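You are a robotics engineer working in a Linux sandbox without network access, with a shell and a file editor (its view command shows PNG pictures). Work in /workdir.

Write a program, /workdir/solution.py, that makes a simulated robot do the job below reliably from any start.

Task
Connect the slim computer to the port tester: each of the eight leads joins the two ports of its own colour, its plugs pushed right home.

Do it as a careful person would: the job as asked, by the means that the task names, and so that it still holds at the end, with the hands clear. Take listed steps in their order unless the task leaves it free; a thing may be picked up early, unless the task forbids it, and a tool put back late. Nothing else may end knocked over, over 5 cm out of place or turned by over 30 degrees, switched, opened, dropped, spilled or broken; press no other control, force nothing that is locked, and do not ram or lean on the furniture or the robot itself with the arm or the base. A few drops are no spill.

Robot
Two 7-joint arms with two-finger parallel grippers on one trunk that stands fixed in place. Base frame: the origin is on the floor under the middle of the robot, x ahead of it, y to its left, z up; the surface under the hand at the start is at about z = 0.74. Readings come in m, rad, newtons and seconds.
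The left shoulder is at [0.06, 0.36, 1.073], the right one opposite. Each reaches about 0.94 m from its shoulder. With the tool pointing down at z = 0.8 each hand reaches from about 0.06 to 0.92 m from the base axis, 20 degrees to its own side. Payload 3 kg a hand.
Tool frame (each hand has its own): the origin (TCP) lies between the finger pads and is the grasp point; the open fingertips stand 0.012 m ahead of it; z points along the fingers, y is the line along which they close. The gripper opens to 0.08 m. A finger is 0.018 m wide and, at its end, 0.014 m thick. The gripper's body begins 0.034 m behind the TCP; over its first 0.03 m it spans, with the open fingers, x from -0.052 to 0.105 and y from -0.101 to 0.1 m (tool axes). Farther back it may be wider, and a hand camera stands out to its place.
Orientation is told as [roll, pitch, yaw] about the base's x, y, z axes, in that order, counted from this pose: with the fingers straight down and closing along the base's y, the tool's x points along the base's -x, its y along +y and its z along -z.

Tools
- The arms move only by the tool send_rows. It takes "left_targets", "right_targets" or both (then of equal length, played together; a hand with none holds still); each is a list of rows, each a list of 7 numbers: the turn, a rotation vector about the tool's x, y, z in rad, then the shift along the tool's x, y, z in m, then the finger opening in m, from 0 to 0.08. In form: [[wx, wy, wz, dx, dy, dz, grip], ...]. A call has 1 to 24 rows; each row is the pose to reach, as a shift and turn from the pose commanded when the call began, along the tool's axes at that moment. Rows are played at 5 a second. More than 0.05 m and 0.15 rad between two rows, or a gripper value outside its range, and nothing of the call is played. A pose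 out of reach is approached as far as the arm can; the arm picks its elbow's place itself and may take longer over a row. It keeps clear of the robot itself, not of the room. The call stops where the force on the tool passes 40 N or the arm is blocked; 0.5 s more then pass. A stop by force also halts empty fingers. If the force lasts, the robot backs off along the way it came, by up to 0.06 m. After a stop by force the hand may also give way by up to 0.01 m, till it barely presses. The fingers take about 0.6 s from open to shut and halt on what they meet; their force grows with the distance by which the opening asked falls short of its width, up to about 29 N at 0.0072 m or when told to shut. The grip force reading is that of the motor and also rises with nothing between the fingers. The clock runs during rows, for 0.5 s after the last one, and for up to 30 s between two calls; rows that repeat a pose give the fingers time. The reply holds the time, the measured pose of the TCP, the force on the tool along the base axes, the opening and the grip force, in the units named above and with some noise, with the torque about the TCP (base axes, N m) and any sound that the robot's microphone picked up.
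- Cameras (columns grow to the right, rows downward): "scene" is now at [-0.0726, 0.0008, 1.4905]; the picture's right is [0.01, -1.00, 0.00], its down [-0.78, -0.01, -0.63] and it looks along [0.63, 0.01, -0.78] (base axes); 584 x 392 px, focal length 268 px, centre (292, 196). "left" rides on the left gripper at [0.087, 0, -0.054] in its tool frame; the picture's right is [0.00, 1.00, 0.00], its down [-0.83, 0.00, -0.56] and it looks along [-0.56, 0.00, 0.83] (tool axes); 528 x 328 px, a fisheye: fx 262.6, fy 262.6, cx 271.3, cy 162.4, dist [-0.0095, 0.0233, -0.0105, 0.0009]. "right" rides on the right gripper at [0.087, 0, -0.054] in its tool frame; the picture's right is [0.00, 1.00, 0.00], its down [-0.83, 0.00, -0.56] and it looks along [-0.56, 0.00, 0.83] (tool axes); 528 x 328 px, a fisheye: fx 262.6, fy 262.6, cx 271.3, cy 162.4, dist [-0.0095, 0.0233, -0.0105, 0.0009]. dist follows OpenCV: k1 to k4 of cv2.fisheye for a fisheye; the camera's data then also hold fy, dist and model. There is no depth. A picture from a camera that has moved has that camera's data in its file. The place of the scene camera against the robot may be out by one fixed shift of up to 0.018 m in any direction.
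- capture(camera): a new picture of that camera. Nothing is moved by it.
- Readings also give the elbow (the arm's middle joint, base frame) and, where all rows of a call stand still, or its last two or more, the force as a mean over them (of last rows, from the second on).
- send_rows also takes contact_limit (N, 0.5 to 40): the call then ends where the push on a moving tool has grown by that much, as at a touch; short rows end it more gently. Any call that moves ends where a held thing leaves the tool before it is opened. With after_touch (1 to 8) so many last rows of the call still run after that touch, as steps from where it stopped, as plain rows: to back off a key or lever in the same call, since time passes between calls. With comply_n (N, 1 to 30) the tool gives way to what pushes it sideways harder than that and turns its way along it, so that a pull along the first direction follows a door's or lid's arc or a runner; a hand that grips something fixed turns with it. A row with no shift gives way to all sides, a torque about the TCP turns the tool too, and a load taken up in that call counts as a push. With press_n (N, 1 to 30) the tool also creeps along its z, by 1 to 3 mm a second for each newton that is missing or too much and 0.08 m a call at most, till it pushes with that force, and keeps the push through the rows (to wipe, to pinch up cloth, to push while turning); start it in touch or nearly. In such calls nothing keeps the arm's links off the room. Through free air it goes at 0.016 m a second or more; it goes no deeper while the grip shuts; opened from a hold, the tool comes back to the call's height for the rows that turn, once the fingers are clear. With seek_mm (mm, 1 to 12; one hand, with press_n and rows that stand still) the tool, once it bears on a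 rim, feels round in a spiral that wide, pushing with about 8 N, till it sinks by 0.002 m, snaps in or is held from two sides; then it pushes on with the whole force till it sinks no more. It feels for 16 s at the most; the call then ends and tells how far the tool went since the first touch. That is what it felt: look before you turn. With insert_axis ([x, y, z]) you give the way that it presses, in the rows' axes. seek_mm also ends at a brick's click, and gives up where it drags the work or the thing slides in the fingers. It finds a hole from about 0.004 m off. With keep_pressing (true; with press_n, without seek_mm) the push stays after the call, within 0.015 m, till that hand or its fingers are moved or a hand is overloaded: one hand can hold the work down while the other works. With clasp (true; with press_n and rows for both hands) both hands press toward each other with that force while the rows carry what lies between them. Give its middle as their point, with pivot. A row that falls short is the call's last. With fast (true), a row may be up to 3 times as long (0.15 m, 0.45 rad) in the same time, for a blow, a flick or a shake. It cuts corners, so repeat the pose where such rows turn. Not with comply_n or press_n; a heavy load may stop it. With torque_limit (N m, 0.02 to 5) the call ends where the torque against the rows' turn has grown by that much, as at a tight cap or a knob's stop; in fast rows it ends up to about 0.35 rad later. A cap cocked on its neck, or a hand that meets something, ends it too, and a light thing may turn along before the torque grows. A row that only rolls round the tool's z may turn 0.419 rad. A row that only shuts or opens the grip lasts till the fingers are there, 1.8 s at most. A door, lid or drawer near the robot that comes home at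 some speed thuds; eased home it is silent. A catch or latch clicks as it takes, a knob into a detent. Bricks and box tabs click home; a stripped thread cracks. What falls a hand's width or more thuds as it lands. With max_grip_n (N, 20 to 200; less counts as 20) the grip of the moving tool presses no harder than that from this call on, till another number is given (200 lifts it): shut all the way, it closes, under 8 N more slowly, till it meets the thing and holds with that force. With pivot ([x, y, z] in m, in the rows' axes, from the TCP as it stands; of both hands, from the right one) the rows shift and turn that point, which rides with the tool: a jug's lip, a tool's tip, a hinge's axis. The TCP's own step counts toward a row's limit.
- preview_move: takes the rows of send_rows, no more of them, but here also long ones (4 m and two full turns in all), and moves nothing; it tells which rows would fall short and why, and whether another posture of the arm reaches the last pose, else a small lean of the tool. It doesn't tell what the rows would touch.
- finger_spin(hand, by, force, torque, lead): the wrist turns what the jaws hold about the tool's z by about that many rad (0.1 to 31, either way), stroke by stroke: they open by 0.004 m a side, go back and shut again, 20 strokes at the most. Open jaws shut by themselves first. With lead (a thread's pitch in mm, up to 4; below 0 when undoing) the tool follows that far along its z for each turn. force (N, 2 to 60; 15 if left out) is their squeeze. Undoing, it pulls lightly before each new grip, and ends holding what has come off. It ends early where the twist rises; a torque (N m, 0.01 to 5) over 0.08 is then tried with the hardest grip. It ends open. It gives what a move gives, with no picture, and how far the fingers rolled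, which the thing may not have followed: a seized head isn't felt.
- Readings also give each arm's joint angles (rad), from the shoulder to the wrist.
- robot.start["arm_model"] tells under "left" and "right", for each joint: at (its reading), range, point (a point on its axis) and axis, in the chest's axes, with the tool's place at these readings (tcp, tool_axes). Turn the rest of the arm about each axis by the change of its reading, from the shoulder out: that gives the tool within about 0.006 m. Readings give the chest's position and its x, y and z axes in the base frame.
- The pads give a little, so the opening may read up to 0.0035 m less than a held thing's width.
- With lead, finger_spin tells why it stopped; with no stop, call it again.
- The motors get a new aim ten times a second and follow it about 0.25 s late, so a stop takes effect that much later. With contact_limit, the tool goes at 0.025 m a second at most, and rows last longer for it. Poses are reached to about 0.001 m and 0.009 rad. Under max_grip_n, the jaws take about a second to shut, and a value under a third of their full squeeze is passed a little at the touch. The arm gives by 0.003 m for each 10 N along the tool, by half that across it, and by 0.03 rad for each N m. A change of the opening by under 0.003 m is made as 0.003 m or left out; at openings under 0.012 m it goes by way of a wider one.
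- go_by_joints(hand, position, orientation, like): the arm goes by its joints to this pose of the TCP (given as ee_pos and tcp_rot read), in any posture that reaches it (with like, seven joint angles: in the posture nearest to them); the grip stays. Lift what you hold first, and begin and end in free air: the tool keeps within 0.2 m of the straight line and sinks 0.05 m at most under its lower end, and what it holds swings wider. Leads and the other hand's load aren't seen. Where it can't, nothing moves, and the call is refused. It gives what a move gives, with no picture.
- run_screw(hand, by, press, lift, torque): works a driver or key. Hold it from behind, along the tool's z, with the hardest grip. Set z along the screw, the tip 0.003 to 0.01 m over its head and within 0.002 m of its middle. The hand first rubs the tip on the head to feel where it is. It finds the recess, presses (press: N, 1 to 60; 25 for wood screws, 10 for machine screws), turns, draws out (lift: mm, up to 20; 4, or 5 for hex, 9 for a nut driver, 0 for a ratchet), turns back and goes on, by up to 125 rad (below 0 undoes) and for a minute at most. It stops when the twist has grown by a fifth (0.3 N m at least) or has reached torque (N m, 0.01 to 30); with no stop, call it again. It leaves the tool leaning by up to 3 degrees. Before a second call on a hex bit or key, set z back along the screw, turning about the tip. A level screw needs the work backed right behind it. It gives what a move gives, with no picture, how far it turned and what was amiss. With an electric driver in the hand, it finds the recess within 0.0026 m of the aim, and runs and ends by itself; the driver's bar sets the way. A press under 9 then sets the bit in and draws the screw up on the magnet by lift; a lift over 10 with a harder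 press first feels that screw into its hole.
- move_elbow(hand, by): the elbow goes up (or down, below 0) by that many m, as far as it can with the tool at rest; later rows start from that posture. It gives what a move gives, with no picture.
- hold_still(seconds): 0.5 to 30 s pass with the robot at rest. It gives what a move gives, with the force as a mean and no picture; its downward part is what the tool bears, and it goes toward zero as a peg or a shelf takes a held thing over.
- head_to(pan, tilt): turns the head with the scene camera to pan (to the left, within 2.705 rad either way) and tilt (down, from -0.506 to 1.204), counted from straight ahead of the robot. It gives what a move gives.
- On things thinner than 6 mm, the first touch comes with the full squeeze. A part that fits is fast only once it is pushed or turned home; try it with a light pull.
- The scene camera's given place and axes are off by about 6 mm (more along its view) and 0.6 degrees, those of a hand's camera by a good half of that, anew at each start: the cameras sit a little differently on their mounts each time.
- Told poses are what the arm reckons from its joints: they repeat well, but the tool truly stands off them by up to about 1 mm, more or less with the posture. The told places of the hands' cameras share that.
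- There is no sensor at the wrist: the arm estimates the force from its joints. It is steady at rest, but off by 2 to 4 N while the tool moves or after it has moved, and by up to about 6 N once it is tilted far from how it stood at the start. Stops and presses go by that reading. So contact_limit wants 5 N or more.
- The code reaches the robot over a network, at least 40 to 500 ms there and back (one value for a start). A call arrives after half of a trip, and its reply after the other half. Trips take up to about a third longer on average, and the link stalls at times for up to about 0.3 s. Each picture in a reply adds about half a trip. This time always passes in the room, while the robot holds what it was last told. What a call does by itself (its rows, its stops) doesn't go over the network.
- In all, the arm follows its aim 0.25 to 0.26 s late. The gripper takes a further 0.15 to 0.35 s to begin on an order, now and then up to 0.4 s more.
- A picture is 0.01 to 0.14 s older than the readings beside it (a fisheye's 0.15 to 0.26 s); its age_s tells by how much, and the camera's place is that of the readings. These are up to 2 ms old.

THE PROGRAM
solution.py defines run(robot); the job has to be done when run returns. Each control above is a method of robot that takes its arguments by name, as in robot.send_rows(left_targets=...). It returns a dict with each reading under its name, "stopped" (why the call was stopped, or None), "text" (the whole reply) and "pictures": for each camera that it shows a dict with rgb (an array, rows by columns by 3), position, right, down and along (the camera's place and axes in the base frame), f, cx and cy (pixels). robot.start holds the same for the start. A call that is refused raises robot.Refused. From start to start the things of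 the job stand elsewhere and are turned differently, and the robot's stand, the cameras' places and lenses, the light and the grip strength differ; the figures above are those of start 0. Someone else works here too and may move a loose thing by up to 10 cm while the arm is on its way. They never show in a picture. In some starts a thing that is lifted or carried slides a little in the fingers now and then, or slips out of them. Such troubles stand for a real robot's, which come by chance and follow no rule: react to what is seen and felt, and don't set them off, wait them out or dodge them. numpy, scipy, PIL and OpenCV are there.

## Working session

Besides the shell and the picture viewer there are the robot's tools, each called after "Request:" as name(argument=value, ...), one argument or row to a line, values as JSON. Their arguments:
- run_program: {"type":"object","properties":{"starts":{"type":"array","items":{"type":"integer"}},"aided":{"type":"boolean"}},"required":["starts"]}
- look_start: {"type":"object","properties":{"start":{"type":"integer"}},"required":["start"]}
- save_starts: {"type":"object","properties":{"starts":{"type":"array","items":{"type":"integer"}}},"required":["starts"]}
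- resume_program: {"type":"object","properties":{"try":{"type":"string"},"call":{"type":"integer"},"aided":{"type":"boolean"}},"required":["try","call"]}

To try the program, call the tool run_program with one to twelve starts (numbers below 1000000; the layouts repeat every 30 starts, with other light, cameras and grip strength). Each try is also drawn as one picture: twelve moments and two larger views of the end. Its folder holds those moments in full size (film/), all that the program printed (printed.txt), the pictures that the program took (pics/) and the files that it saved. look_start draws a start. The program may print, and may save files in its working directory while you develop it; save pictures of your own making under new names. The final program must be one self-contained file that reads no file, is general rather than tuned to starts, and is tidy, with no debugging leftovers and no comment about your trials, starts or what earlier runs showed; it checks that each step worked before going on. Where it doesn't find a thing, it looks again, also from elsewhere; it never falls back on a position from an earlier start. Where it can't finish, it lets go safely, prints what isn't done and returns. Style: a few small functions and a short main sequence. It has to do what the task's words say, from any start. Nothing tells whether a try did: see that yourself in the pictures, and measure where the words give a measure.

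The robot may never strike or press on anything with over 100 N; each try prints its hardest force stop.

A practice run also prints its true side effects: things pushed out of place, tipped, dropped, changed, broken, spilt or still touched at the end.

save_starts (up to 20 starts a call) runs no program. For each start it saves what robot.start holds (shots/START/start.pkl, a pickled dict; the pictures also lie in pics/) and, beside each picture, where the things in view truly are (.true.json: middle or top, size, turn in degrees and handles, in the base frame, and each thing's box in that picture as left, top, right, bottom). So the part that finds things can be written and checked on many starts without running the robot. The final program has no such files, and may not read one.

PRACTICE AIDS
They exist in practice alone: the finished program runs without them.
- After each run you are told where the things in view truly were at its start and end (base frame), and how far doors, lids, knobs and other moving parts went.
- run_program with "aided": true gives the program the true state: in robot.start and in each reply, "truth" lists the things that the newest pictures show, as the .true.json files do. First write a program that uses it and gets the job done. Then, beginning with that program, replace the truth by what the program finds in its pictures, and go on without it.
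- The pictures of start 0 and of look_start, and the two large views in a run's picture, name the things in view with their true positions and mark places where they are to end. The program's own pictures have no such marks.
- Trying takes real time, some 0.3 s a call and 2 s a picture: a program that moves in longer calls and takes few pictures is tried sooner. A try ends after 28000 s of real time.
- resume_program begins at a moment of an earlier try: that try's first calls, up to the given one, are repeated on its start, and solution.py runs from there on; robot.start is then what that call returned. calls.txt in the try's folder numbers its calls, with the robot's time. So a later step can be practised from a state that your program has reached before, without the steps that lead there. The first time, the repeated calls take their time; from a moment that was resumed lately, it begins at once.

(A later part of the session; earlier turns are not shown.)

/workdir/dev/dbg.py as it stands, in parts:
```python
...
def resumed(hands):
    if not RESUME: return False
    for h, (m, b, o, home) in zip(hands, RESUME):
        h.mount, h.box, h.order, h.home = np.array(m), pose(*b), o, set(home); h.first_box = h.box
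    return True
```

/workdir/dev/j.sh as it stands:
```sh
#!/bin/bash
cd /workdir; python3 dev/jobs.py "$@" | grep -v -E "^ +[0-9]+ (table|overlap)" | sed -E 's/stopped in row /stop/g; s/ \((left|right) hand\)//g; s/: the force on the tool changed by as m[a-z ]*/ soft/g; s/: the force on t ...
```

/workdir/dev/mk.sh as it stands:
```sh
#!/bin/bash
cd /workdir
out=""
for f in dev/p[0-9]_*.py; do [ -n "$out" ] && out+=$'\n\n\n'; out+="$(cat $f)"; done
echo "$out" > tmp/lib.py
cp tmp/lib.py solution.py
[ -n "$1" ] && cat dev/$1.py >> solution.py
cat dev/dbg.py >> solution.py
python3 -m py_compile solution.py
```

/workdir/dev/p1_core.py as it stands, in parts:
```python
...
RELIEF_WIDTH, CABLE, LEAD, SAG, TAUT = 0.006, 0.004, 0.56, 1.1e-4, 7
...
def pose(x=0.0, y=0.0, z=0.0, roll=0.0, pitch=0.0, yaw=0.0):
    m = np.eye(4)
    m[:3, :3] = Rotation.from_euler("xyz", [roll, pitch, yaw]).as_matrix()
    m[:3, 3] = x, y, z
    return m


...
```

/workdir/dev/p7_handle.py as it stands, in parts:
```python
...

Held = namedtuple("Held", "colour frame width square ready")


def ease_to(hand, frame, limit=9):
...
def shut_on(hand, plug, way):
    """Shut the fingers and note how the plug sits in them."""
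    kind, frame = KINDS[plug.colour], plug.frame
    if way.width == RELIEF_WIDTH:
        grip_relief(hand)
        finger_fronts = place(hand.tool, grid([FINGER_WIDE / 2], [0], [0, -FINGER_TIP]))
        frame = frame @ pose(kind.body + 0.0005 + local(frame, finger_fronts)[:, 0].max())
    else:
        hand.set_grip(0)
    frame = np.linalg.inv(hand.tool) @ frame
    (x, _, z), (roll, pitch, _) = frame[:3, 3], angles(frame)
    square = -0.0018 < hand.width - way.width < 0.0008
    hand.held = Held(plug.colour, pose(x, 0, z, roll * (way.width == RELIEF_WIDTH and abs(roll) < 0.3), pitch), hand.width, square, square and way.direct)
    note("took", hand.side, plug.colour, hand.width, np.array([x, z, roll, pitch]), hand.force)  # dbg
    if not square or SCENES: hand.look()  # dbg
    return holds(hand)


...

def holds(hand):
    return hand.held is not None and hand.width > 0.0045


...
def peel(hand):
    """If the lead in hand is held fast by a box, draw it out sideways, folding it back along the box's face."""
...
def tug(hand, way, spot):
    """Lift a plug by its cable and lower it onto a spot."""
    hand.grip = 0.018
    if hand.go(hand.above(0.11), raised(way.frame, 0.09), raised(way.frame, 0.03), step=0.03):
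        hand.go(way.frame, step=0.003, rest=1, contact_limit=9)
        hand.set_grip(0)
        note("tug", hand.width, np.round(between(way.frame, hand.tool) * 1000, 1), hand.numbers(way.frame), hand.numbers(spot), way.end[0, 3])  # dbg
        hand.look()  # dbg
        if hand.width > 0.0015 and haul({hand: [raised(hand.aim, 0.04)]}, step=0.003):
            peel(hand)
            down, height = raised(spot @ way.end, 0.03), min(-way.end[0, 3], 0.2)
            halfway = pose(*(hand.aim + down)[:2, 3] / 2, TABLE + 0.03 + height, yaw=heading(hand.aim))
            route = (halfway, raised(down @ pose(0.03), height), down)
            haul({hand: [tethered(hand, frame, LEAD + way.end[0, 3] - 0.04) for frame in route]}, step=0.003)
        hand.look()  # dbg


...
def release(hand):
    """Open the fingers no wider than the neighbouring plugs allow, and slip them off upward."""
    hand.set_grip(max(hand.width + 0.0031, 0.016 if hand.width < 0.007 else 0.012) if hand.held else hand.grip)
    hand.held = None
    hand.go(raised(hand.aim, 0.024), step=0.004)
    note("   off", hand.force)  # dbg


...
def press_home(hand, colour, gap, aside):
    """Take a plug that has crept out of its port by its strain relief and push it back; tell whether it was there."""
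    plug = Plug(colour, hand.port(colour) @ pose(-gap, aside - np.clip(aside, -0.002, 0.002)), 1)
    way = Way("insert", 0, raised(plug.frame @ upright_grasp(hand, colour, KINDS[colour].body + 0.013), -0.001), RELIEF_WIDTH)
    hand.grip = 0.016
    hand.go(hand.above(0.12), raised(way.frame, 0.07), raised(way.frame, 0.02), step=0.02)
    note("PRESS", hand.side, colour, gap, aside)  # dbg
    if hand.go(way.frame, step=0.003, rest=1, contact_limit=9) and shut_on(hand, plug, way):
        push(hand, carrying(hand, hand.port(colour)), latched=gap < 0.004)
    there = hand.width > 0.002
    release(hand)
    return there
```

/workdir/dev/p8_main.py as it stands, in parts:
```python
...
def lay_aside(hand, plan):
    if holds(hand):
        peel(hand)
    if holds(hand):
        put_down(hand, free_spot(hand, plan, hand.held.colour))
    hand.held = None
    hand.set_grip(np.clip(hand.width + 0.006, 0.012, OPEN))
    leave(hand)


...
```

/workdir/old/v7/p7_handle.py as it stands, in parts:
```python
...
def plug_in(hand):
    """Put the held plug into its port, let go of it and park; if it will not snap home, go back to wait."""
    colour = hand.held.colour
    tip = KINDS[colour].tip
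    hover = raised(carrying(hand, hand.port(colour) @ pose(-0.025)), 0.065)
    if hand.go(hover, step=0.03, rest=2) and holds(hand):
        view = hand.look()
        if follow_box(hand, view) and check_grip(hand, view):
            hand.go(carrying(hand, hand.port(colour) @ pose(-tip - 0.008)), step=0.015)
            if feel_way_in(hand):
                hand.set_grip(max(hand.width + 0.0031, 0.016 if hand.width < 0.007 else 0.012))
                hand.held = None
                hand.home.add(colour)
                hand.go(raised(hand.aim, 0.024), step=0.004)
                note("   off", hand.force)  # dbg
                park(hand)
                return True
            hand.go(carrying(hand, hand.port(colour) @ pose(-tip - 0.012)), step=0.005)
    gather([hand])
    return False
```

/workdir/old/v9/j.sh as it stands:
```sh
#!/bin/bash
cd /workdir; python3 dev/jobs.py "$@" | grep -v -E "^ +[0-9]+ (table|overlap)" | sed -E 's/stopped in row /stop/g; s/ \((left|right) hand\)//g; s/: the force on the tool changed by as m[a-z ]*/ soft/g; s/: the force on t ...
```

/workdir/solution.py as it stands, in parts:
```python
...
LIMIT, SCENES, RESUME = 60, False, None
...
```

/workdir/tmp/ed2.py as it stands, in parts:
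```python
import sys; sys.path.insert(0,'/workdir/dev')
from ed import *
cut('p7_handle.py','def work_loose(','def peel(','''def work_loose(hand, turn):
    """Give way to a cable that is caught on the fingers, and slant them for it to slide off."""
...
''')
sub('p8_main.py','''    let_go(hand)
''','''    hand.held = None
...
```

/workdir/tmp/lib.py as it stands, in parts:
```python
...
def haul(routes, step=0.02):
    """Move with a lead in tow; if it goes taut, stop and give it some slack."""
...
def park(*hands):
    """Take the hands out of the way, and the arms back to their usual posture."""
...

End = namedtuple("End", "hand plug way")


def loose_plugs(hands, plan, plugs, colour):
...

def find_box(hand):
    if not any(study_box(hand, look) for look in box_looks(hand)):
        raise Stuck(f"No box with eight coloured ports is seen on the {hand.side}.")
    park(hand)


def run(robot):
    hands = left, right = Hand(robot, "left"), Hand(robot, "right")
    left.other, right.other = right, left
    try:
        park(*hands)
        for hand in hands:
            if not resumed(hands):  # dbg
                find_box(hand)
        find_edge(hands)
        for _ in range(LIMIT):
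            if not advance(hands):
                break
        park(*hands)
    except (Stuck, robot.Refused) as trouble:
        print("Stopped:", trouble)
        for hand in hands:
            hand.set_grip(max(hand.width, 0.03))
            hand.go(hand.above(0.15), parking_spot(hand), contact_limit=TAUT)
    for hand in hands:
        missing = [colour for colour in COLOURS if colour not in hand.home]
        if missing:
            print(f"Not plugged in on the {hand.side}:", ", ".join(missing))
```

View /workdir/tmp/a.png

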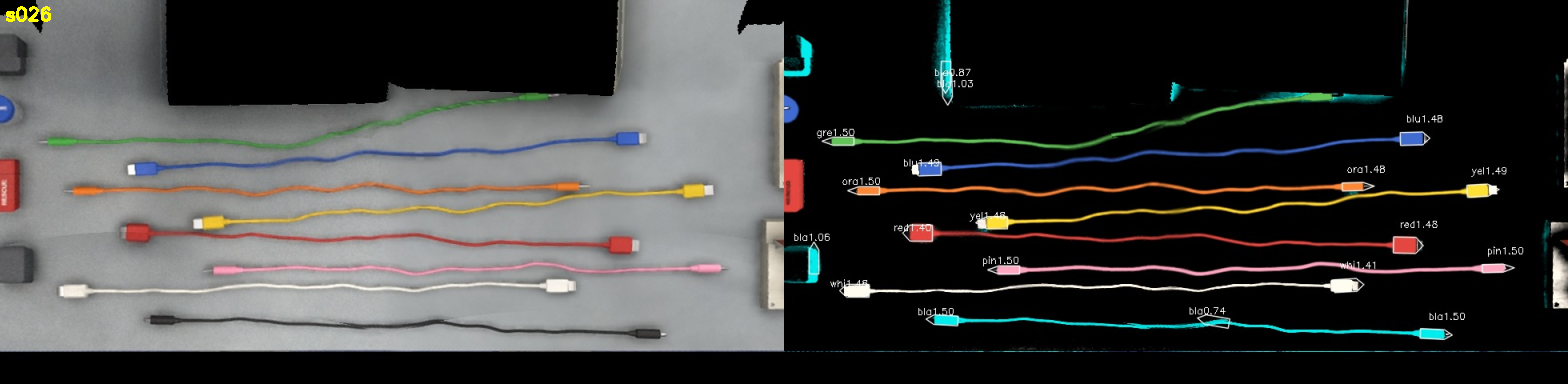

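```bash
cd /workdir; n=$(grep -n "thud" runs/045_start25/log.txt | head -1 | cut -d: -f1); sed -n "$((n-12)),$((n+3))p" runs/045_start25/log.txt | cut -c1-200; grep -c thud runs/045_start*/log.txt runs/044_start*/log.txt | grep -v ":0"
python3 - <<'EOF'
import sys; sys.path.insert(0,'/workdir/dev'); from ed import *
sub('p8_main.py','''            if not resumed(hands):  # dbg
                find_box(hand)
''','''            find_box(hand)
''','range(LIMIT)','range(MOST_STEPS)','''End = namedtuple("End", "hand plug way")
''','''End = namedtuple("End", "hand plug way")
MOST_STEPS = 60
''')
open('/workdir/dev/dbg.py','a').write('''_find_box = find_box
MOST_STEPS = LIMIT
def find_box(hand):
    if not resumed((hand, hand.other) if hand.side == "left" else (hand.other, hand)): _find_box(hand)
''')
EOF
cat > dev/final.sh <<'EOF'
#!/bin/bash
cd /workdir
dev/mk.sh e7
grep -v '# dbg$' tmp/lib.py > solution.py
python3 -m py_compile solution.py; python3 -m pyflakes solution.py 2>/dev/null; grep -n -E "note\(|dbg|SCENES|checkpoint|dump_plan" solution.py; wc -l solution.py
EOF
chmod +x dev/final.sh; dev/final.sh; dev/mk.sh e7
```

```text
[808 t=1982 p150]    push -11.0 [-11.   -0.1   0.6] [-2.  -0.1  1.9] 0.0147 0
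[809 t=1984 p150]    push -9.0 [-9.  -0.3  0.7] [-2.4 -0.1  2. ] 0.0147 0
[810 t=1985 p150]    push -7.0 [-7.5  0.   0.7] [-4.2 -0.   0.5] 0.0147 0
[811 t=1987 p150]    push -5.0 [-6.7  0.2  0.7] [-7.2 -0.3  1.4] 0.0147 0
[812 t=1988 p150]    push -3.0 [-5.   0.3  0.7] [-10.4  -1.2  -0.2] 0.0147 0
[813 t=1989 p150]    push -1.0 [-4.3  0.1  1. ] [-13.9  -1.5   0.6] 0.0147 0
[814 t=1991 p150]    reply: heard: snap
[814 t=1991 p150]    push 1.0 [-1.1  0.2  1. ] [-10.3   0.1   1.6] 0.0147 0
[815 t=1992 p150]    push 3.0 [0.6 0.1 1. ] [-9.7  0.4  1. ] 0.0147 0
[816 t=1994 p150]    push 5.0 [0.7 0.1 1.1] [-16.7  -0.1   3.2] 0.0147 0
[817 t=1995 p150] pushed right white (0, 0) 0.7 {'snap'}
[819 t=1999 p150]    off [-1.6 -0.2 -1.8]
[822 t=2020 p150]    reply: heard: thud
[824 t=2040 p150] CHECKPOINT 824 [([-0.000844, -0.002249, -0.001449, 0.003608, 0.000527, -0.000526], [0.707799, 0.093407, 0.781826, -0.001511, -0.000826, 0.069776], ['black', 'red', 'blue', 'white', '
[830 t=2048 p154] box left 152 [-0.1 -0.1 -0.2 -0.3 -0.4 -0.4] 0.87
[830 t=2048 p154] box right 150 [-0.1 -0.5 -0.1 -0.4 -1.2  1.2] 0.85
runs/045_start20/log.txt:3
runs/045_start25/log.txt:1
1480 solution.py
```

```bash
cd /workdir; n=$(grep -n "thud" runs/045_start25/log.txt | head -1 | cut -d: -f1); sed -n "$((n-42)),$((n-12))p" runs/045_start25/log.txt | cut -c1-200 | grep -v "  end"; sed -n '820,824p' runs/045_start25/calls.txt | cut -c1-250; grep -A20 "CHECKPOINT 824" runs/045_start25/log.txt | grep -E "end|JOB"
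```

```text
[760 t=1854 p141]    reply: heard: snap
[760 t=1854 p141]    push 3.0 [ 0.4 -0.6  0. ] [-11.5   0.6  -0.8] 0.0051 0
[761 t=1856 p141]    push 5.0 [ 0.7 -0.6  0. ] [-18.2   2.4   1.4] 0.0051 0
[762 t=1857 p141] pushed left blue (0, 0) 0.7 {'snap'}
[764 t=1862 p141]    off [-3.6 -0.5 -1. ]
[767 t=1887 p141] CHECKPOINT 767 [([-0.000844, -0.002249, -0.001449, 0.003608, 0.000527, -0.000526], [0.707264, 0.093178, 0.781655, 0.000115, -0.00011, 0.070638], ['black', 'red', 'blue', 'white', 'ye
[773 t=1895 p145] box left 143 [ 0.6  0.2  0.2 -1.6 -0.7 -0.9] 0.87
[773 t=1895 p145] box right 154 [ 0.1 -0.3 -0.2 -1.3 -0.6 -2.6] 0.86
[773 t=1895 p145] overlap left [-213.3   -0.2   -0.    -0.2] None
[773 t=1895 p145] overlap right [ -18.5 -204.5    0.5   -4.9] None
[774 t=1902 p145] JOB left white insert 0.21
[775 t=1906 p145]    joints [-0.545  0.38   0.686  2.37   0.094  0.553  1.23 ]
[777 t=1908 p146]    joints [-0.824  0.087  0.939  2.726  0.475  0.49   0.88 ]
[778 t=1908 p147] fit white 0.82 [0.4754 0.2432 0.7452] [-0.0451  0.0045  1.2501] 0.4 [0.7 0.8]
[778 t=1908 p147] WAY ('insert', np.float64(0.21), np.float64(0.006), array([-0.039,  0.009,  0.   ]))
[782 t=1917 p147] down [-0.1 -0.1  1.   0.   1.  -4.1] [-1.2  2.5  1.6] [ 0.206  0.422  0.105  2.566 -0.258  0.162  1.803]
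[785 t=1923 p147]    relief 0.005
[788 t=1929 p147]    relief 0.005
[788 t=1929 p147] took left white 0.005 [ 0.0375 -0.0095  0.001  -0.002 ] [-2.2  1.9 -0.7]
[789 t=1931 p147] JOB right white insert 0.0
[790 t=1935 p147]    joints [-0.92  -0.037  0.826  2.829  0.78   0.466  0.836]
[792 t=1938 p148]    joints [-0.82   0.279  0.661  2.498  0.291  0.468  1.215]
[793 t=1938 p149] fit white 0.87 [ 0.4635 -0.3623  0.7461] [ 0.0223  0.0155 -1.6619] 1.3 [1.6 2.1]
[793 t=1938 p149] WAY ('insert', np.float64(0.0), np.float64(0.016), array([-0.023 ,  0.0094,  0.    ]))
[797 t=1947 p149] down [-0.2  0.2  0.4  3.   2.   1.9] [-1.1 -0.2  1.5] [-0.033  0.384  0.047  2.649 -0.162  0.106  1.833]
[798 t=1949 p149] took right white 0.0147 [ 0.0233 -0.0101  0.0173  0.0155] [-0.9  0.   1.5]
[806 t=1976 p150] box right 135 [-0.1  0.5  0.2 -0.2  1.  -1. ] 0.77
[806 t=1976 p150]    edge -0.2 -0.012 0.03
[808 t=1982 p150]    push -11.0 [-11.   -0.1   0.6] [-2.  -0.1  1.9] 0.0147 0
820 2016.6 s send_rows
821 2018.0 s send_rows
822 2020.1 s send_rows
823 2038.7 s send_rows
824 2040.2 s send_rows
[830 t=2048 p154]   end white left 1.48 [-0.109  0.246  0.34 ] insert 1.01
[831 t=2055 p154] JOB left white insert 1.01
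```

```bash
cd /workdir; python3 - <<'EOF'
import sys; sys.path.insert(0,'/workdir/dev'); from ed import *
sub('p7_handle.py','''    hand.held = Held(plug.colour, pose(x, 0, z, roll * (way.width == RELIEF_WIDTH and abs(roll) < 0.3), pitch), hand.width, square, square and way.direct)
''','''    sits = pose(x, 0, z, roll * (way.width == RELIEF_WIDTH and abs(roll) < 0.3), pitch)
    hand.held = Held(plug.colour, sits, hand.width, square, square and way.direct) if hand.width > THINNEST else None
''','''def holds(hand):
    return hand.held is not None and hand.width > 0.0045
''','''def holds(hand, least=THINNEST):
    return hand.held is not None and hand.width > least
''','''Held = namedtuple("Held", "colour frame width square ready")
''','''Held = namedtuple("Held", "colour frame width square ready")
THINNEST, ON_CABLE = 0.0045, 0.0015  # the least openings at which the fingers hold a plug, or its cable
''','if hand.width > 0.0015 and haul(','if hand.width > ON_CABLE and haul(',
'''0.016 if hand.width < 0.007 else 0.012) if hand.held else hand.grip)''','0.016 if hand.width < 0.007 else 0.012))',
'there = hand.width > 0.002','there = hand.width > ON_CABLE')
sub('p8_main.py','''    if holds(hand):
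        peel(hand)
    if holds(hand):
''','''    """Put down what the hand holds, even if the plug has slid out to its cable, and park."""
    if holds(hand, ON_CABLE):
        peel(hand)
    if holds(hand, ON_CABLE):
''')
EOF
dev/mk.sh e7
```

```text
(no output)
```

Request:
run_program(
  starts=[244,257,260,262,26,27,28,29,256,247],
)

```text
start 244: the program ran to its end; ended at 2202 s after 1002 calls; force stops 1, the hardest at 40 N; side effects: none; picture: runs/047_start244/film.png
truly, at the start (base frame, m): black test lead middle [0.348, 0.062, 0.743]; black test plug middle [0.386, 0.362, 0.746], turned -5.0 degrees; black test plug middle [0.325, -0.24, 0.746], turned 174.0 degrees; red test lead middle [0.419, 0.159, 0.742]; red test plug middle [0.403, 0.461, 0.745], turned 3.0 degrees; red test plug middle [0.435, -0.143, 0.745], turned -177.0 degrees; blue test lead middle [0.533, 0.063, 0.743]; blue test plug middle [0.523, 0.363, 0.744], turned 0.0 degrees; blue test plug middle [0.532, -0.238, 0.744], turned -179.0 degrees; white test lead middle [0.365, 0.166, 0.742]; white test plug middle [0.361, 0.468, 0.744], turned 1.0 degrees; white test plug middle [0.367, -0.136, 0.744], turned -179.0 degrees; yellow test lead middle [0.463, 0.03, 0.742]; yellow test plug middle [0.463, 0.333, 0.746], turned 0.0 degrees; yellow test plug middle [0.463, -0.274, 0.746], turned -180.0 degrees; green test lead middle [0.547, 0.177, 0.742]
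truly, at the end (base frame, m): black test lead middle [0.477, 0.137, 0.76]; black test plug middle [0.605, 0.002, 0.782], turned -89.0 degrees; red test lead middle [0.479, 0.113, 0.755]; red test plug middle [0.609, 0.295, 0.782], turned -90.0 degrees; red test plug middle [0.607, -0.057, 0.782], turned -89.0 degrees; blue test lead middle [0.514, 0.075, 0.759]; blue test plug middle [0.609, 0.265, 0.782], turned -89.0 degrees; blue test plug middle [0.605, 0.032, 0.782], turned -89.0 degrees; white test lead middle [0.478, 0.072, 0.761]; white test plug middle [0.61, 0.235, 0.782], turned -90.0 degrees; white test plug middle [0.609, -0.118, 0.782], turned -89.0 degrees; yellow test lead middle [0.496, 0.054, 0.755]; yellow test plug middle [0.613, 0.205, 0.782], turned -90.0 degrees; yellow test plug middle [0.609, -0.028, 0.782], turned -87.0 degrees; green test lead middle [0.5, 0.033, 0.755]; green test plug middle [0.612, 0.175, 0.782], turned -90.0 degrees

start 257: the program ran to its end; ended at 1605 s after 767 calls; force stops 1, the hardest at 40 N; side effects: none; picture: runs/047_start257/film.png
truly, at the start (base frame, m): black test lead middle [0.521, -0.089, 0.745]; black test plug middle [0.688, 0.12, 0.747], turned -75.0 degrees; black test plug middle [0.489, -0.38, 0.746], turned 180.0 degrees; red test lead middle [0.578, -0.012, 0.742]; red test plug middle [0.58, 0.29, 0.745], turned 0.0 degrees; red test plug middle [0.564, -0.314, 0.745], turned 173.0 degrees; blue test lead middle [0.663, -0.1, 0.742]; blue test plug middle [0.675, 0.203, 0.744], turned -2.0 degrees; blue test plug middle [0.651, -0.402, 0.744], turned 178.0 degrees; white test lead middle [0.493, 0.033, 0.742]; white test plug middle [0.48, 0.335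, 0.744], turned 0.0 degrees; white test plug middle [0.505, -0.27, 0.744], turned -178.0 degrees; yellow test lead middle [0.593, -0.077, 0.742]; yellow test plug middle [0.604, 0.226, 0.746], turned -2.0 degrees; yellow test plug middle [0.584, -0.381, 0.746], turned -180.0 degrees; green test lead middle [0.709, 0.019, 0.742]
truly, at the end (base frame, m): black test lead middle [0.622, 0.034, 0.757]; black test plug middle [0.75, 0.23, 0.782], turned -89.0 degrees; black test plug middle [0.738, -0.097, 0.782], turned -93.0 degrees; red test lead middle [0.62, -0.002, 0.758]; red test plug middle [0.751, 0.2, 0.782], turned -89.0 degrees; red test plug middle [0.736, -0.157, 0.782], turned -93.0 degrees; blue test lead middle [0.621, -0.001, 0.757]; blue test plug middle [0.751, 0.17, 0.782], turned -89.0 degrees; blue test plug middle [0.741, -0.067, 0.782], turned -93.0 degrees; white test lead middle [0.61, -0.037, 0.758]; white test plug middle [0.751, 0.14, 0.782], turned -90.0 degrees; white test plug middle [0.733, -0.216, 0.782], turned -93.0 degrees; yellow test lead middle [0.62, -0.041, 0.757]; yellow test plug middle [0.755, 0.11, 0.782], turned -90.0 degrees; yellow test plug middle [0.741, -0.127, 0.782], turned -93.0 degrees; green test lead middle [0.629, -0.07, 0.756]

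start 260: the program ran to its end; ended at 2330 s after 1041 calls; force stops 2, the hardest at 40 N; side effects: none; picture: runs/047_start260/film.png
truly, at the start (base frame, m): black test lead middle [0.32, -0.001, 0.742]; black test plug middle [0.329, 0.303, 0.746], turned -2.0 degrees; black test plug middle [0.312, -0.304, 0.746], turned 178.0 degrees; red test lead middle [0.43, 0.032, 0.742]; red test plug middle [0.438, 0.334, 0.745], turned -1.0 degrees; red test plug middle [0.422, -0.271, 0.745], turned 179.0 degrees; blue test lead middle [0.536, 0.022, 0.742]; blue test plug middle [0.518, 0.324, 0.744], turned 4.0 degrees; blue test plug middle [0.556, -0.28, 0.744], turned -179.0 degrees; white test lead middle [0.369, 0.111, 0.742]; white test plug middle [0.365, 0.413, 0.744], turned 1.0 degrees; white test plug middle [0.372, -0.192, 0.744], turned -179.0 degrees; yellow test lead middle [0.471, -0.061, 0.742]; yellow test plug middle [0.45, 0.242, 0.746], turned 4.0 degrees; yellow test plug middle [0.491, -0.364, 0.746], turned -176.0 degrees; green test lead middle [0.568, 0.132, 0.742]
truly, at the end (base frame, m): black test lead middle [0.459, 0.086, 0.759]; black test plug middle [0.586, 0.265, 0.782], turned -89.0 degrees; black test plug middle [0.608, -0.053, 0.782], turned -92.0 degrees; red test lead middle [0.472, 0.035, 0.756]; red test plug middle [0.587, 0.235, 0.782], turned -89.0 degrees; red test plug middle [0.606, -0.113, 0.782], turned -91.0 degrees; blue test lead middle [0.472, 0.045, 0.756]; blue test plug middle [0.587, 0.205, 0.782], turned -89.0 degrees; blue test plug middle [0.609, -0.022, 0.782], turned -93.0 degrees; white test lead middle [0.463, 0.008, 0.759]; white test plug middle [0.588,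 0.175, 0.782], turned -89.0 degrees; white test plug middle [0.604, -0.173, 0.782], turned -92.0 degrees; yellow test lead middle [0.487, -0.009, 0.756]; yellow test plug middle [0.591, 0.145, 0.782], turned -89.0 degrees; yellow test plug middle [0.61, -0.084, 0.782], turned -90.0 degrees; green test lead middle [0.469, -0.072, 0.758]

start 262: the program ran to its end; ended at 2223 s after 981 calls; force stops 1, the hardest at 40 N; side effects: none; picture: runs/047_start262/film.png
truly, at the start (base frame, m): black test lead middle [0.435, -0.053, 0.742]; black test plug middle [0.445, 0.25, 0.746], turned -2.0 degrees; black test plug middle [0.425, -0.357, 0.746], turned 178.0 degrees; red test lead middle [0.517, 0.053, 0.743]; red test plug middle [0.521, 0.354, 0.745], turned 1.0 degrees; red test plug middle [0.446, -0.23, 0.755], turned 144.0 degrees; blue test lead middle [0.619, 0.021, 0.742]; blue test plug middle [0.617, 0.324, 0.744], turned 0.0 degrees; blue test plug middle [0.621, -0.281, 0.744], turned -180.0 degrees; white test lead middle [0.471, 0.082, 0.742]; white test plug middle [0.487, 0.384, 0.744], turned -3.0 degrees; white test plug middle [0.455, -0.22, 0.744], turned 177.0 degrees; yellow test lead middle [0.57, 0.035, 0.742]; yellow test plug middle [0.56, 0.338, 0.746], turned 2.0 degrees; yellow test plug middle [0.58, -0.268, 0.746], turned -178.0 degrees; green test lead middle [0.715, 0.129, 0.743]
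truly, at the end (base frame, m): black test lead middle [0.58, 0.109, 0.758]; black test plug middle [0.702, 0.29, 0.781], turned -88.0 degrees; black test plug middle [0.709, -0.055, 0.782], turned -90.0 degrees; red test lead middle [0.593, 0.045, 0.756]; red test plug middle [0.704, 0.259, 0.782], turned -88.0 degrees; red test plug middle [0.71, -0.115, 0.782], turned -90.0 degrees; blue test lead middle [0.62, 0.042, 0.755]; blue test plug middle [0.705, 0.23, 0.782], turned -88.0 degrees; blue test plug middle [0.71, -0.025, 0.782], turned -89.0 degrees; white test lead middle [0.588, 0.031, 0.761]; white test plug middle [0.706, 0.2, 0.782], turned -88.0 degrees; white test plug middle [0.71, -0.175, 0.782], turned -90.0 degrees; yellow test lead middle [0.576, 0.009, 0.755]; yellow test plug middle [0.71, 0.17, 0.782], turned -88.0 degrees; yellow test plug middle [0.713, -0.085, 0.782], turned -89.0 degrees; green test lead middle [0.615, -0.02, 0.754]

start 26: the program ran to its end; ended at 1955 s after 915 calls; force stops 0; side effects: none; picture: runs/047_start26/film.png
truly, at the start (base frame, m): black test lead middle [0.485, -0.035, 0.743]; black test plug middle [0.495, 0.266, 0.746], turned -2.0 degrees; black test plug middle [0.495, -0.338, 0.746], turned -179.0 degrees; red test lead middle [0.554, 0.04, 0.742]; red test plug middle [0.535, 0.342, 0.745], turned 5.0 degrees; red test plug middle [0.542, -0.26, 0.745], turned 169.0 degrees; blue test lead middle [0.661, -0.068, 0.742]; blue test plug middle [0.677, 0.234, 0.744], turned -3.0 degrees; blue test plug middle [0.646, -0.37, 0.744], turned 177.0 degrees; white test lead middle [0.498, 0.038, 0.742]; white test plug middle [0.475, 0.338, 0.744], turned 2.0 degrees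; white test plug middle [0.512, -0.262, 0.744], turned -179.0 degrees; yellow test lead middle [0.604, -0.061, 0.744]; yellow test plug middle [0.572, 0.239, 0.748], turned 16.0 degrees; yellow test plug middle [0.608, -0.364, 0.746], turned -180.0 degrees; green test lead middle [0.695, 0.034, 0.742]
truly, at the end (base frame, m): black test lead middle [0.614, 0.026, 0.759]; black test plug middle [0.743, 0.215, 0.782], turned -91.0 degrees; black test plug middle [0.746, -0.112, 0.782], turned -94.0 degrees; red test lead middle [0.618, -0.003, 0.756]; red test plug middle [0.743, 0.185, 0.782], turned -92.0 degrees; red test plug middle [0.742, -0.172, 0.781], turned -94.0 degrees; blue test lead middle [0.624, -0.006, 0.755]; blue test plug middle [0.741, 0.156, 0.782], turned -94.0 degrees; blue test plug middle [0.748, -0.082, 0.782], turned -95.0 degrees; white test lead middle [0.608, -0.044, 0.761]; white test plug middle [0.741, 0.125, 0.782], turned -91.0 degrees; white test plug middle [0.738, -0.231, 0.782], turned -94.0 degrees; yellow test lead middle [0.618, -0.048, 0.754]; yellow test plug middle [0.743, 0.095, 0.782], turned -92.0 degrees; yellow test plug middle [0.747, -0.143, 0.782], turned -92.0 degrees; green test lead middle [0.652, -0.065, 0.761]

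start 27: the program ran to its end; ended at 4359 s after 1917 calls; force stops 2, the hardest at 40 N; side effects: pt white lead is still touched; picture: runs/047_start27/film.png
truly, at the start (base frame, m): black test lead middle [0.287, 0.019, 0.732]; black test plug middle [0.339, 0.3, 0.746], turned -27.0 degrees; black test plug middle [0.336, -0.272, 0.746], turned -161.0 degrees; red test lead middle [0.417, 0.088, 0.743]; red test plug middle [0.415, 0.39, 0.745], turned 2.0 degrees; red test plug middle [0.383, -0.21, 0.748], turned 163.0 degrees; blue test lead middle [0.54, -0.076, 0.742]; blue test plug middle [0.569, 0.222, 0.744], turned -18.0 degrees; blue test plug middle [0.544, -0.378, 0.744], turned -178.0 degrees; white test lead middle [0.337, 0.136, 0.742]; white test plug middle [0.322, 0.438, 0.744], turned 3.0 degrees; white test plug middle [0.351, -0.165, 0.744], turned 177.0 degrees; yellow test lead middle [0.444, -0.039, 0.742]; yellow test plug middle [0.461, 0.264, 0.746], turned -3.0 degrees; yellow test plug middle [0.426, -0.342, 0.746], turned 177.0 degrees; green test lead middle [0.5, 0.127, 0.744]
truly, at the end (base frame, m): black test lead middle [0.45, 0.099, 0.759]; black test plug middle [0.595, -0.044, 0.782], turned -98.0 degrees; red test lead middle [0.45, 0.081, 0.752]; red test plug middle [0.569, 0.249, 0.782], turned -90.0 degrees; red test plug middle [0.588, -0.103, 0.781], turned -98.0 degrees; blue test lead middle [0.472, 0.107, 0.755]; blue test plug middle [0.57, 0.219, 0.782], turned -90.0 degrees; blue test plug middle [0.599, -0.013, 0.782], turned -99.0 degrees; white test lead middle [0.485, -0.455, 0.92]; white test plug middle [0.446, -0.456, 0.822], turned -66.0 degrees; white test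 plug middle [0.514, -0.453, 0.763], turned 107.0 degrees; yellow test lead middle [0.451, 0.076, 0.755]; yellow test plug middle [0.574, 0.159, 0.782], turned -89.0 degrees; yellow test plug middle [0.595, -0.073, 0.782], turned -99.0 degrees; green test lead middle [0.43, -0.061, 0.751]; green test plug middle [0.476, -0.308, 0.745], turned -167.0 degrees

start 28: the program ran to its end; ended at 1929 s after 875 calls; force stops 0; side effects: none; picture: runs/047_start28/film.png
truly, at the start (base frame, m): black test lead middle [0.513, 0.078, 0.742]; black test plug middle [0.512, 0.382, 0.746], turned 0.0 degrees; black test plug middle [0.513, -0.226, 0.746], turned -180.0 degrees; red test lead middle [0.624, 0.11, 0.742]; red test plug middle [0.619, 0.412, 0.745], turned 1.0 degrees; red test plug middle [0.629, -0.192, 0.745], turned -179.0 degrees; blue test lead middle [0.743, 0.007, 0.743]; blue test plug middle [0.787, 0.305, 0.744], turned -3.0 degrees; blue test plug middle [0.694, -0.291, 0.744], turned 172.0 degrees; white test lead middle [0.558, 0.174, 0.742]; white test plug middle [0.54, 0.476, 0.744], turned 3.0 degrees; white test plug middle [0.575, -0.128, 0.744], turned -177.0 degrees; yellow test lead middle [0.649, 0.038, 0.742]; yellow test plug middle [0.646, 0.341, 0.746], turned 1.0 degrees; yellow test plug middle [0.652, -0.266, 0.746], turned -179.0 degrees; green test lead middle [0.754, 0.042, 0.744]
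truly, at the end (base frame, m): black test lead middle [0.661, 0.144, 0.757]; black test plug middle [0.809, 0.325, 0.782], turned -89.0 degrees; black test plug middle [0.778, -0.013, 0.782], turned -85.0 degrees; red test lead middle [0.674, 0.099, 0.758]; red test plug middle [0.81, 0.295, 0.782], turned -89.0 degrees; red test plug middle [0.784, -0.073, 0.782], turned -85.0 degrees; blue test lead middle [0.705, 0.08, 0.758]; blue test plug middle [0.81, 0.266, 0.782], turned -90.0 degrees; blue test plug middle [0.775, 0.016, 0.782], turned -84.0 degrees; white test lead middle [0.674, 0.046, 0.757]; white test plug middle [0.81, 0.235, 0.782], turned -90.0 degrees; white test plug middle [0.791, -0.133, 0.782], turned -84.0 degrees; yellow test lead middle [0.671, 0.054, 0.756]; yellow test plug middle [0.813, 0.206, 0.782], turned -90.0 degrees; yellow test plug middle [0.784, -0.044, 0.782], turned -83.0 degrees; green test lead middle [0.711, 0.014, 0.753]

start 29: the program ran to its end; ended at 2099 s after 966 calls; force stops 1, the hardest at 40 N; side effects: none; picture: runs/047_start29/film.png
truly, at the start (base frame, m): black test lead middle [0.373, -0.112, 0.743]; black test plug middle [0.402, 0.176, 0.746], turned -12.0 degrees; black test plug middle [0.39, -0.408, 0.746], turned 180.0 degrees; red test lead middle [0.476, 0.013, 0.742]; red test plug middle [0.483, 0.315, 0.745], turned -1.0 degrees; red test plug middle [0.469, -0.29, 0.745], turned 179.0 degrees; blue test lead middle [0.598, -0.078, 0.742]; blue test plug middle [0.6, 0.222, 0.747], turned -11.0 degrees; blue test plug middle [0.618, -0.38, 0.744], turned -176.0 degrees; white test lead middle [0.389, 0.051, 0.742]; white test plug middle [0.365, 0.351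, 0.744], turned 7.0 degrees; white test plug middle [0.416, -0.249, 0.744], turned -172.0 degrees; yellow test lead middle [0.522, -0.06, 0.742]; yellow test plug middle [0.519, 0.243, 0.746], turned 1.0 degrees; yellow test plug middle [0.525, -0.364, 0.746], turned -179.0 degrees; green test lead middle [0.616, 0.011, 0.742]
truly, at the end (base frame, m): black test lead middle [0.51, 0.04, 0.758]; black test plug middle [0.636, 0.215, 0.782], turned -89.0 degrees; black test plug middle [0.659, -0.105, 0.782], turned -90.0 degrees; red test lead middle [0.518, 0.007, 0.755]; red test plug middle [0.636, 0.186, 0.782], turned -91.0 degrees; red test plug middle [0.659, -0.164, 0.782], turned -91.0 degrees; blue test lead middle [0.55, -0.022, 0.756]; blue test plug middle [0.636, 0.156, 0.782], turned -91.0 degrees; blue test plug middle [0.659, -0.075, 0.782], turned -88.0 degrees; white test lead middle [0.514, -0.052, 0.764]; white test plug middle [0.635, 0.126, 0.782], turned -91.0 degrees; white test plug middle [0.66, -0.225, 0.782], turned -90.0 degrees; yellow test lead middle [0.51, -0.052, 0.755]; yellow test plug middle [0.637, 0.096, 0.782], turned -92.0 degrees; yellow test plug middle [0.663, -0.135, 0.782], turned -88.0 degrees; green test lead middle [0.516, -0.126, 0.765]

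start 256: the program ran to its end; ended at 2060 s after 838 calls; force stops 0; side effects: none; picture: runs/047_start256/film.png
truly, at the start (base frame, m): black test lead middle [0.53, 0.08, 0.742]; black test plug middle [0.544, 0.383, 0.746], turned -3.0 degrees; black test plug middle [0.516, -0.224, 0.746], turned 177.0 degrees; red test lead middle [0.624, 0.074, 0.742]; red test plug middle [0.626, 0.377, 0.745], turned 0.0 degrees; red test plug middle [0.622, -0.228, 0.745], turned 180.0 degrees; blue test lead middle [0.737, 0.032, 0.742]; blue test plug middle [0.724, 0.335, 0.744], turned 3.0 degrees; blue test plug middle [0.752, -0.27, 0.744], turned -177.0 degrees; white test lead middle [0.58, 0.086, 0.742]; white test plug middle [0.585, 0.389, 0.744], turned -2.0 degrees; white test plug middle [0.575, -0.216, 0.744], turned 179.0 degrees; yellow test lead middle [0.67, 0.002, 0.742]; yellow test plug middle [0.66, 0.305, 0.746], turned 2.0 degrees; yellow test plug middle [0.679, -0.301, 0.746], turned -178.0 degrees; green test lead middle [0.796, 0.114, 0.742]
truly, at the end (base frame, m): black test lead middle [0.665, 0.089, 0.756]; black test plug middle [0.807, 0.273, 0.782], turned -88.0 degrees; black test plug middle [0.79, -0.058, 0.782], turned -88.0 degrees; red test lead middle [0.675, 0.05, 0.757]; red test plug middle [0.808, 0.244, 0.782], turned -88.0 degrees; red test plug middle [0.793, -0.117, 0.782], turned -89.0 degrees; blue test lead middle [0.666, 0.051, 0.757]; blue test plug middle [0.809, 0.214, 0.782], turned -89.0 degrees; blue test plug middle [0.789, -0.027, 0.782], turned -89.0 degrees; white test lead middle [0.673, 0.013, 0.758]; white test plug middle [0.809, 0.184, 0.782], turned -89.0 degrees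; white test plug middle [0.795, -0.177, 0.782], turned -88.0 degrees; yellow test lead middle [0.696, 0.012, 0.756]; yellow test plug middle [0.812, 0.154, 0.782], turned -90.0 degrees; yellow test plug middle [0.795, -0.088, 0.782], turned -85.0 degrees; green test lead middle [0.705, -0.024, 0.758]

start 247: the program ran to its end; ended at 2083 s after 961 calls; force stops 1, the hardest at 40 N; side effects: none; picture: runs/047_start247/film.png
truly, at the start (base frame, m): black test lead middle [0.382, -0.02, 0.742]; black test plug middle [0.376, 0.283, 0.746], turned 1.0 degrees; black test plug middle [0.387, -0.324, 0.746], turned -179.0 degrees; red test lead middle [0.464, 0.116, 0.742]; red test plug middle [0.44, 0.417, 0.745], turned 5.0 degrees; red test plug middle [0.489, -0.186, 0.745], turned -175.0 degrees; blue test lead middle [0.578, -0.048, 0.742]; blue test plug middle [0.568, 0.255, 0.744], turned 2.0 degrees; blue test plug middle [0.588, -0.35, 0.744], turned -178.0 degrees; white test lead middle [0.424, 0.036, 0.742]; white test plug middle [0.423, 0.339, 0.744], turned 0.0 degrees; white test plug middle [0.424, -0.266, 0.744], turned -180.0 degrees; yellow test lead middle [0.524, 0.012, 0.743]; yellow test plug middle [0.56, 0.311, 0.746], turned -17.0 degrees; yellow test plug middle [0.523, -0.291, 0.746], turned -179.0 degrees; green test lead middle [0.617, -0.014, 0.742]
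truly, at the end (base frame, m): black test lead middle [0.528, 0.077, 0.757]; black test plug middle [0.657, 0.268, 0.782], turned -91.0 degrees; black test plug middle [0.657, -0.059, 0.782], turned -90.0 degrees; red test lead middle [0.547, 0.061, 0.755]; red test plug middle [0.657, 0.238, 0.782], turned -91.0 degrees; red test plug middle [0.656, -0.117, 0.781], turned -93.0 degrees; blue test lead middle [0.569, 0.02, 0.758]; blue test plug middle [0.656, 0.208, 0.782], turned -91.0 degrees; blue test plug middle [0.658, -0.029, 0.782], turned -90.0 degrees; white test lead middle [0.524, 0.004, 0.759]; white test plug middle [0.655, 0.178, 0.782], turned -91.0 degrees; white test plug middle [0.656, -0.178, 0.782], turned -91.0 degrees; yellow test lead middle [0.544, 0.02, 0.758]; yellow test plug middle [0.658, 0.148, 0.782], turned -92.0 degrees; yellow test plug middle [0.66, -0.089, 0.782], turned -89.0 degrees; green test lead middle [0.564, -0.024, 0.755]
```

```bash
cd /workdir; for r in runs/047_start*; do echo $r seats $(grep -c "seat" $r/log.txt) $(grep "seat" $r/log.txt | awk '$7=="None" || $7+0>1.2 {printf "%s:%s:%s:%s ", $3,$5,$6,$7}') "|" $(grep -E "Not plugged|Stopped" $r/log.txt) "|" thud $(grep -c thud $r/log.txt) pop $(grep -c "heard.*pop" $r/log.txt) taut $(grep -c TAUT $r/log.txt) jobs $(grep -c CHECKPOINT $r/log.txt) $(cat $r/printed.txt | head -3); done; W=220 dev/j.sh 047_start27 | grep -v covered
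```

```text
runs/047_start244 seats 16 | | thud 0 pop 0 taut 0 jobs 20
runs/047_start247 seats 64 p154]:right:pink:1.6 p157]:right:green:1.8 p174]:right:pink:1.6 p177]:right:green:1.8 p194]:right:pink:1.6 p197]:right:green:1.6 p214]:right:pink:1.6 p217]:right:green:1.6 | | thud 0 pop 0 taut 0 jobs 14
runs/047_start256 seats 16 | | thud 0 pop 0 taut 0 jobs 15
runs/047_start257 seats 16 | | thud 0 pop 0 taut 0 jobs 13
runs/047_start26 seats 16 | | thud 0 pop 0 taut 0 jobs 17
runs/047_start260 seats 16 | | thud 2 pop 0 taut 1 jobs 23
runs/047_start262 seats 16 | | thud 1 pop 0 taut 1 jobs 17
runs/047_start27 seats 39 p259]:left:white:None p300]:right:white:None p354]:left:blue:None p355]:left:yellow:3.4 | [1917 t=4358 p621] Not plugged in on the left: white, green [1917 t=4358 p621] Not plugged in on the right: white, green | thud 0 pop 3 taut 5 jobs 57
runs/047_start28 seats 16 | | thud 0 pop 0 taut 0 jobs 16
runs/047_start29 seats 64 p155]:left:green:1.4 p157]:left:orange:1.6 p170]:left:black:6.8 p175]:left:green:1.4 p177]:left:orange:1.4 p190]:left:black:7.4 p195]:left:green:1.4 p197]:left:orange:1.4 p217]:left:orange:1.4 | | thud 0 pop 0 taut 0 jobs 15
== 047_start27
   20 left 5.7 blaredbluwhiyelgrepinora [0.5838 0.1745 0.7809 0.0031 -0.0019 0.0119] 0.22 [1. 1. 1. 0.8 1. 1. 1. 1.]
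   39 right 4.2 blublayelredpinwhioragre [0.5995 -0.1195 0.7812 0.0028 0.0006 -0.1286] 0.2 [1. 1. 1. 1. 1. 0.6 1. 1.]
50 p22 Rgre rake 1.8: fit0.8 rake(1.8 b22) len0.057
72 p30 Rgre move 2.2: fit0.82 move(2.2 b21) w8.6 put
94 p36 Lblu comb 3.52: dn1.8 len0.13
113 p42 Lblu move 2.2: fit0.89 move(2.47 b19) dn1.4 w14.8 put
136 p48 Lyel insert 1.0: fit0.88 insert(1.0 b21) w14.0
146 p50 Ryel insert 0.71: fit0.88 insert(0.71 b37) r5.8 w5.8 e-0.8/0.017 OK0.2 e-1.0/-0.005 ~ OK0.7
209 p58 Lora insert 0.03: fit0.83 insert(0.03 b17) w8.5
218 p60 Rora insert 0.0: fit0.81 insert(0.0 b21) w8.6 e-1.3/-0.034 OK0.4 e0.1/-0.014 OK-0.1
278 p68 Lblu insert 1.0: fit0.89 insert(1.0 b23) <stop7 soft> dn1.5 w14.8
287 p70 Rblu insert 0.0: fit0.9 insert(0.0 b23) w15.1 e-0.8/0.002 OK0.2 e-0.8/0.003 ~ OK-0.7
343 p78 Lpin insert 0.0: fit0.78 insert(0.0 b21) w8.5
353 p80 Rpin insert 0.0: fit0.78 insert(0.0 b21) w8.5 e-0.8/-0.003 OK0.9 e-0.5/-0.019 OK0.2
413 p88 Lred insert 0.21: fit0.9 insert(0.21 b39) r5.8 w5.8
425 p90 Rred insert 0.21: fit0.9 insert(0.3 b39) r5.6 w5.6 e-1.3/0.002 OK1.4 e-1.0/-0.01 OK0.1
482 p98 Lwhi insert 0.21: fit0.87 roll0.2 insert(0.21 b39) r5.2 r5.4 r5.2 w5.2
499 p100 Rwhi insert 0.0: fit0.89 insert(0.0 b23) w15.1 e-0.9/-0.005 ~ OK0.9 e2.8/-0.033 ~ OK-0.3
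555 p108 Lbla insert 0.21: fit0.88 insert(0.21 b41) r5.8 w5.8
566 p110 Rbla insert 0.0: fit0.88 insert(0.0 b25) w10.6 e-1.1/-0.054 OK1.2 e-0.3/0.011 OK-0.0
628 p122 Lgre move 1.2: fit0.82 move(1.2 b21) w8.5 put
655 p132 Rgre tug 4.66: <stop12 soft> tug 0.0
679 p142 Rgre insert 3.0: NOWAY
703 p152 Rgre tug 15.54: <stop11 soft> tug 0.0
727 p162 Rgre tug 16.26: <stop12 soft> tug 0.0031 <stop22 soft> TAUT
755 p173 Lgre rake 0.8: fit0.82 rake(0.8 b11 p-0.17) dn1.2 len0.064
783 p185 Lgre move 2.0: fit0.82 move(2.0 b21) dn1.4 w8.6 put
810 p195 Rgre insert 0.8: NOWAY
834 p205 Rgre insert 2.31: NOWAY
858 p215 Rgre tug 9.42: tug 0.0
882 p225 Rgre insert 2.43: NOWAY
906 p235 Rgre tug 5.86: tug 0.0027
935 p245 Lgre comb 5.36: dn3.8 len0.065 <pop>
 [seat left black 1.0 -2.0 [117, 117, 117]] [seat left white None None [95, 93, 95]] [seat right pink 1.0 -1.0 [93, 93, 43]]
1002 p277 Lwhi tug 3.46: tug 0.0023 <pop | stop10: the force on the tool changed by >
   1015 CAUGHT left [0.4477 0.3337 0.9633 0.002 0. 0.679] [-1. -0.3 1.8]
 [seat left blue 1.0 -2.5 [107, 107, 107]] [seat left orange 1.0 0.0 [32, 8, 32]] [seat right pink 1.2 0.0 [96, 52, 45]] [seat right white None None [112, 52, 110]]
1073 p309 Rwhi move 4.2: fit0.52 roll1.4 up[1.7, 6.9] NOWAY
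1093 p319 Rwhi move 5.09: fit0.51 roll1.3 up[0.1, 7.7] move(5.0 b22) dn2.1 w8.1 <stop4 soft> put
1122 p330 Lgre comb 6.28: dn3.6 len0.095
1146 p340 Lgre comb 7.08: dn2.8 len0.09 <pop> <stop3 soft>
   1155 CAUGHT left [0.3853 0.1491 0.869 0.002 -0.007 0.018] [4.3 -1.7 -2.7]
 <left far> [seat left blue None None [105, 105, 105]] [seat left yellow 3.4 -2.0 [77, 76, 77]]
   1187 PRESS left yellow 0.003400000000000002 -0.002
 r4.7 r5.2 r5.2 w5.2 [seat right pink 1.0 -0.5 [94, 92, 43]]
1229 p371 Lblu tug 2.9: tug 0.0025
1256 p381 Lblu insert 1.01: fit0.88 insert(1.12 b39) r5.6 w5.6 e-1.0/-0.0 OK0.9
1302 p392 Lgre tug 5.66: <stop10 soft> tug 0.0023
1327 p398 Lgre move 3.26: fit0.38 up[0.8, 2.7] NOWAY
1341 p404 Lgre move 4.7: fit0.13 move(7.46 b25) <stop7 soft> dn7.4
1361 p411 Lgre tug 4.09: <stop11 soft> tug 0.0
1376 p417 Lgre rake 3.77: fit0.79 rake(4.07 b-0) dn1.7 len0.032 <stop3 HARD>
1398 p425 Lgre rake 5.2: fit0.8 rake(4.4 b2) dn2.0 len0.032 <stop3 HARD>
1420 p433 Lgre tug 4.26: <stop12 soft> tug 0.0
1435 p439 Lgre move 5.49: fit0.8 move(5.18 b1 p0.17) w8.6 put
1463 p449 Lgre tug 5.22: tug 0.0025
1484 p455 Lgre comb 4.52: len0.037
1507 p465 Lgre move 6.0: fit0.8 up[-0.6, 3.4] move(6.0 b21) w8.8 put
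1537 p476 Lgre tug 6.26: tug 0.0023 <stop3 soft> TAUT noway:Rgre
1566 p487 Lgre move 6.8: fit0.26 NOWAY noway:Lgre noway:Rgre
1586 p497 Lwhi move 1.2: fit0.88 roll1.6 rake(0.84 b-12) <stop7 soft> dn8.2 len0.082 <left far> <left far>
1615 p509 Rgre tug 7.22: tug 0.0022
1645 p519 Rgre move 5.26: fit0.8 move(6.41 b37) r5.9 w5.9 put noway:Rwhi
1675 p529 Lwhi move 4.6: fit0.53 roll1.5 up[2.0, 9.1] NOWAY
1695 p539 Lwhi tug 4.5: tug 0.0023 <stop5 soft> TAUT
1727 p550 Rwhi move 5.86: fit0.67 roll1.9 up[3.9, 9.4] move(5.8 b22) w8.3 put
1757 p561 Rwhi tug 3.22: <stop7 soft> tug 0.0
1779 p571 Rwhi tug 5.22: <stop12 soft> tug 0.0023 <right far> TAUT <right far>
1814 p582 Rwhi tug 5.46: tug 0.0
1836 p592 Rwhi tug 6.34: tug 0.0
1858 p602 Rwhi tug 7.22: tug 0.0023 <stop7 soft> TAUT
1888 p609 Lwhi move 2.46: NOWAY
1909 p619 Lwhi move 4.21: NOWAY
   1917 Not plugged in on the left: white, green
   1917 Not plugged in on the right: white, green
```

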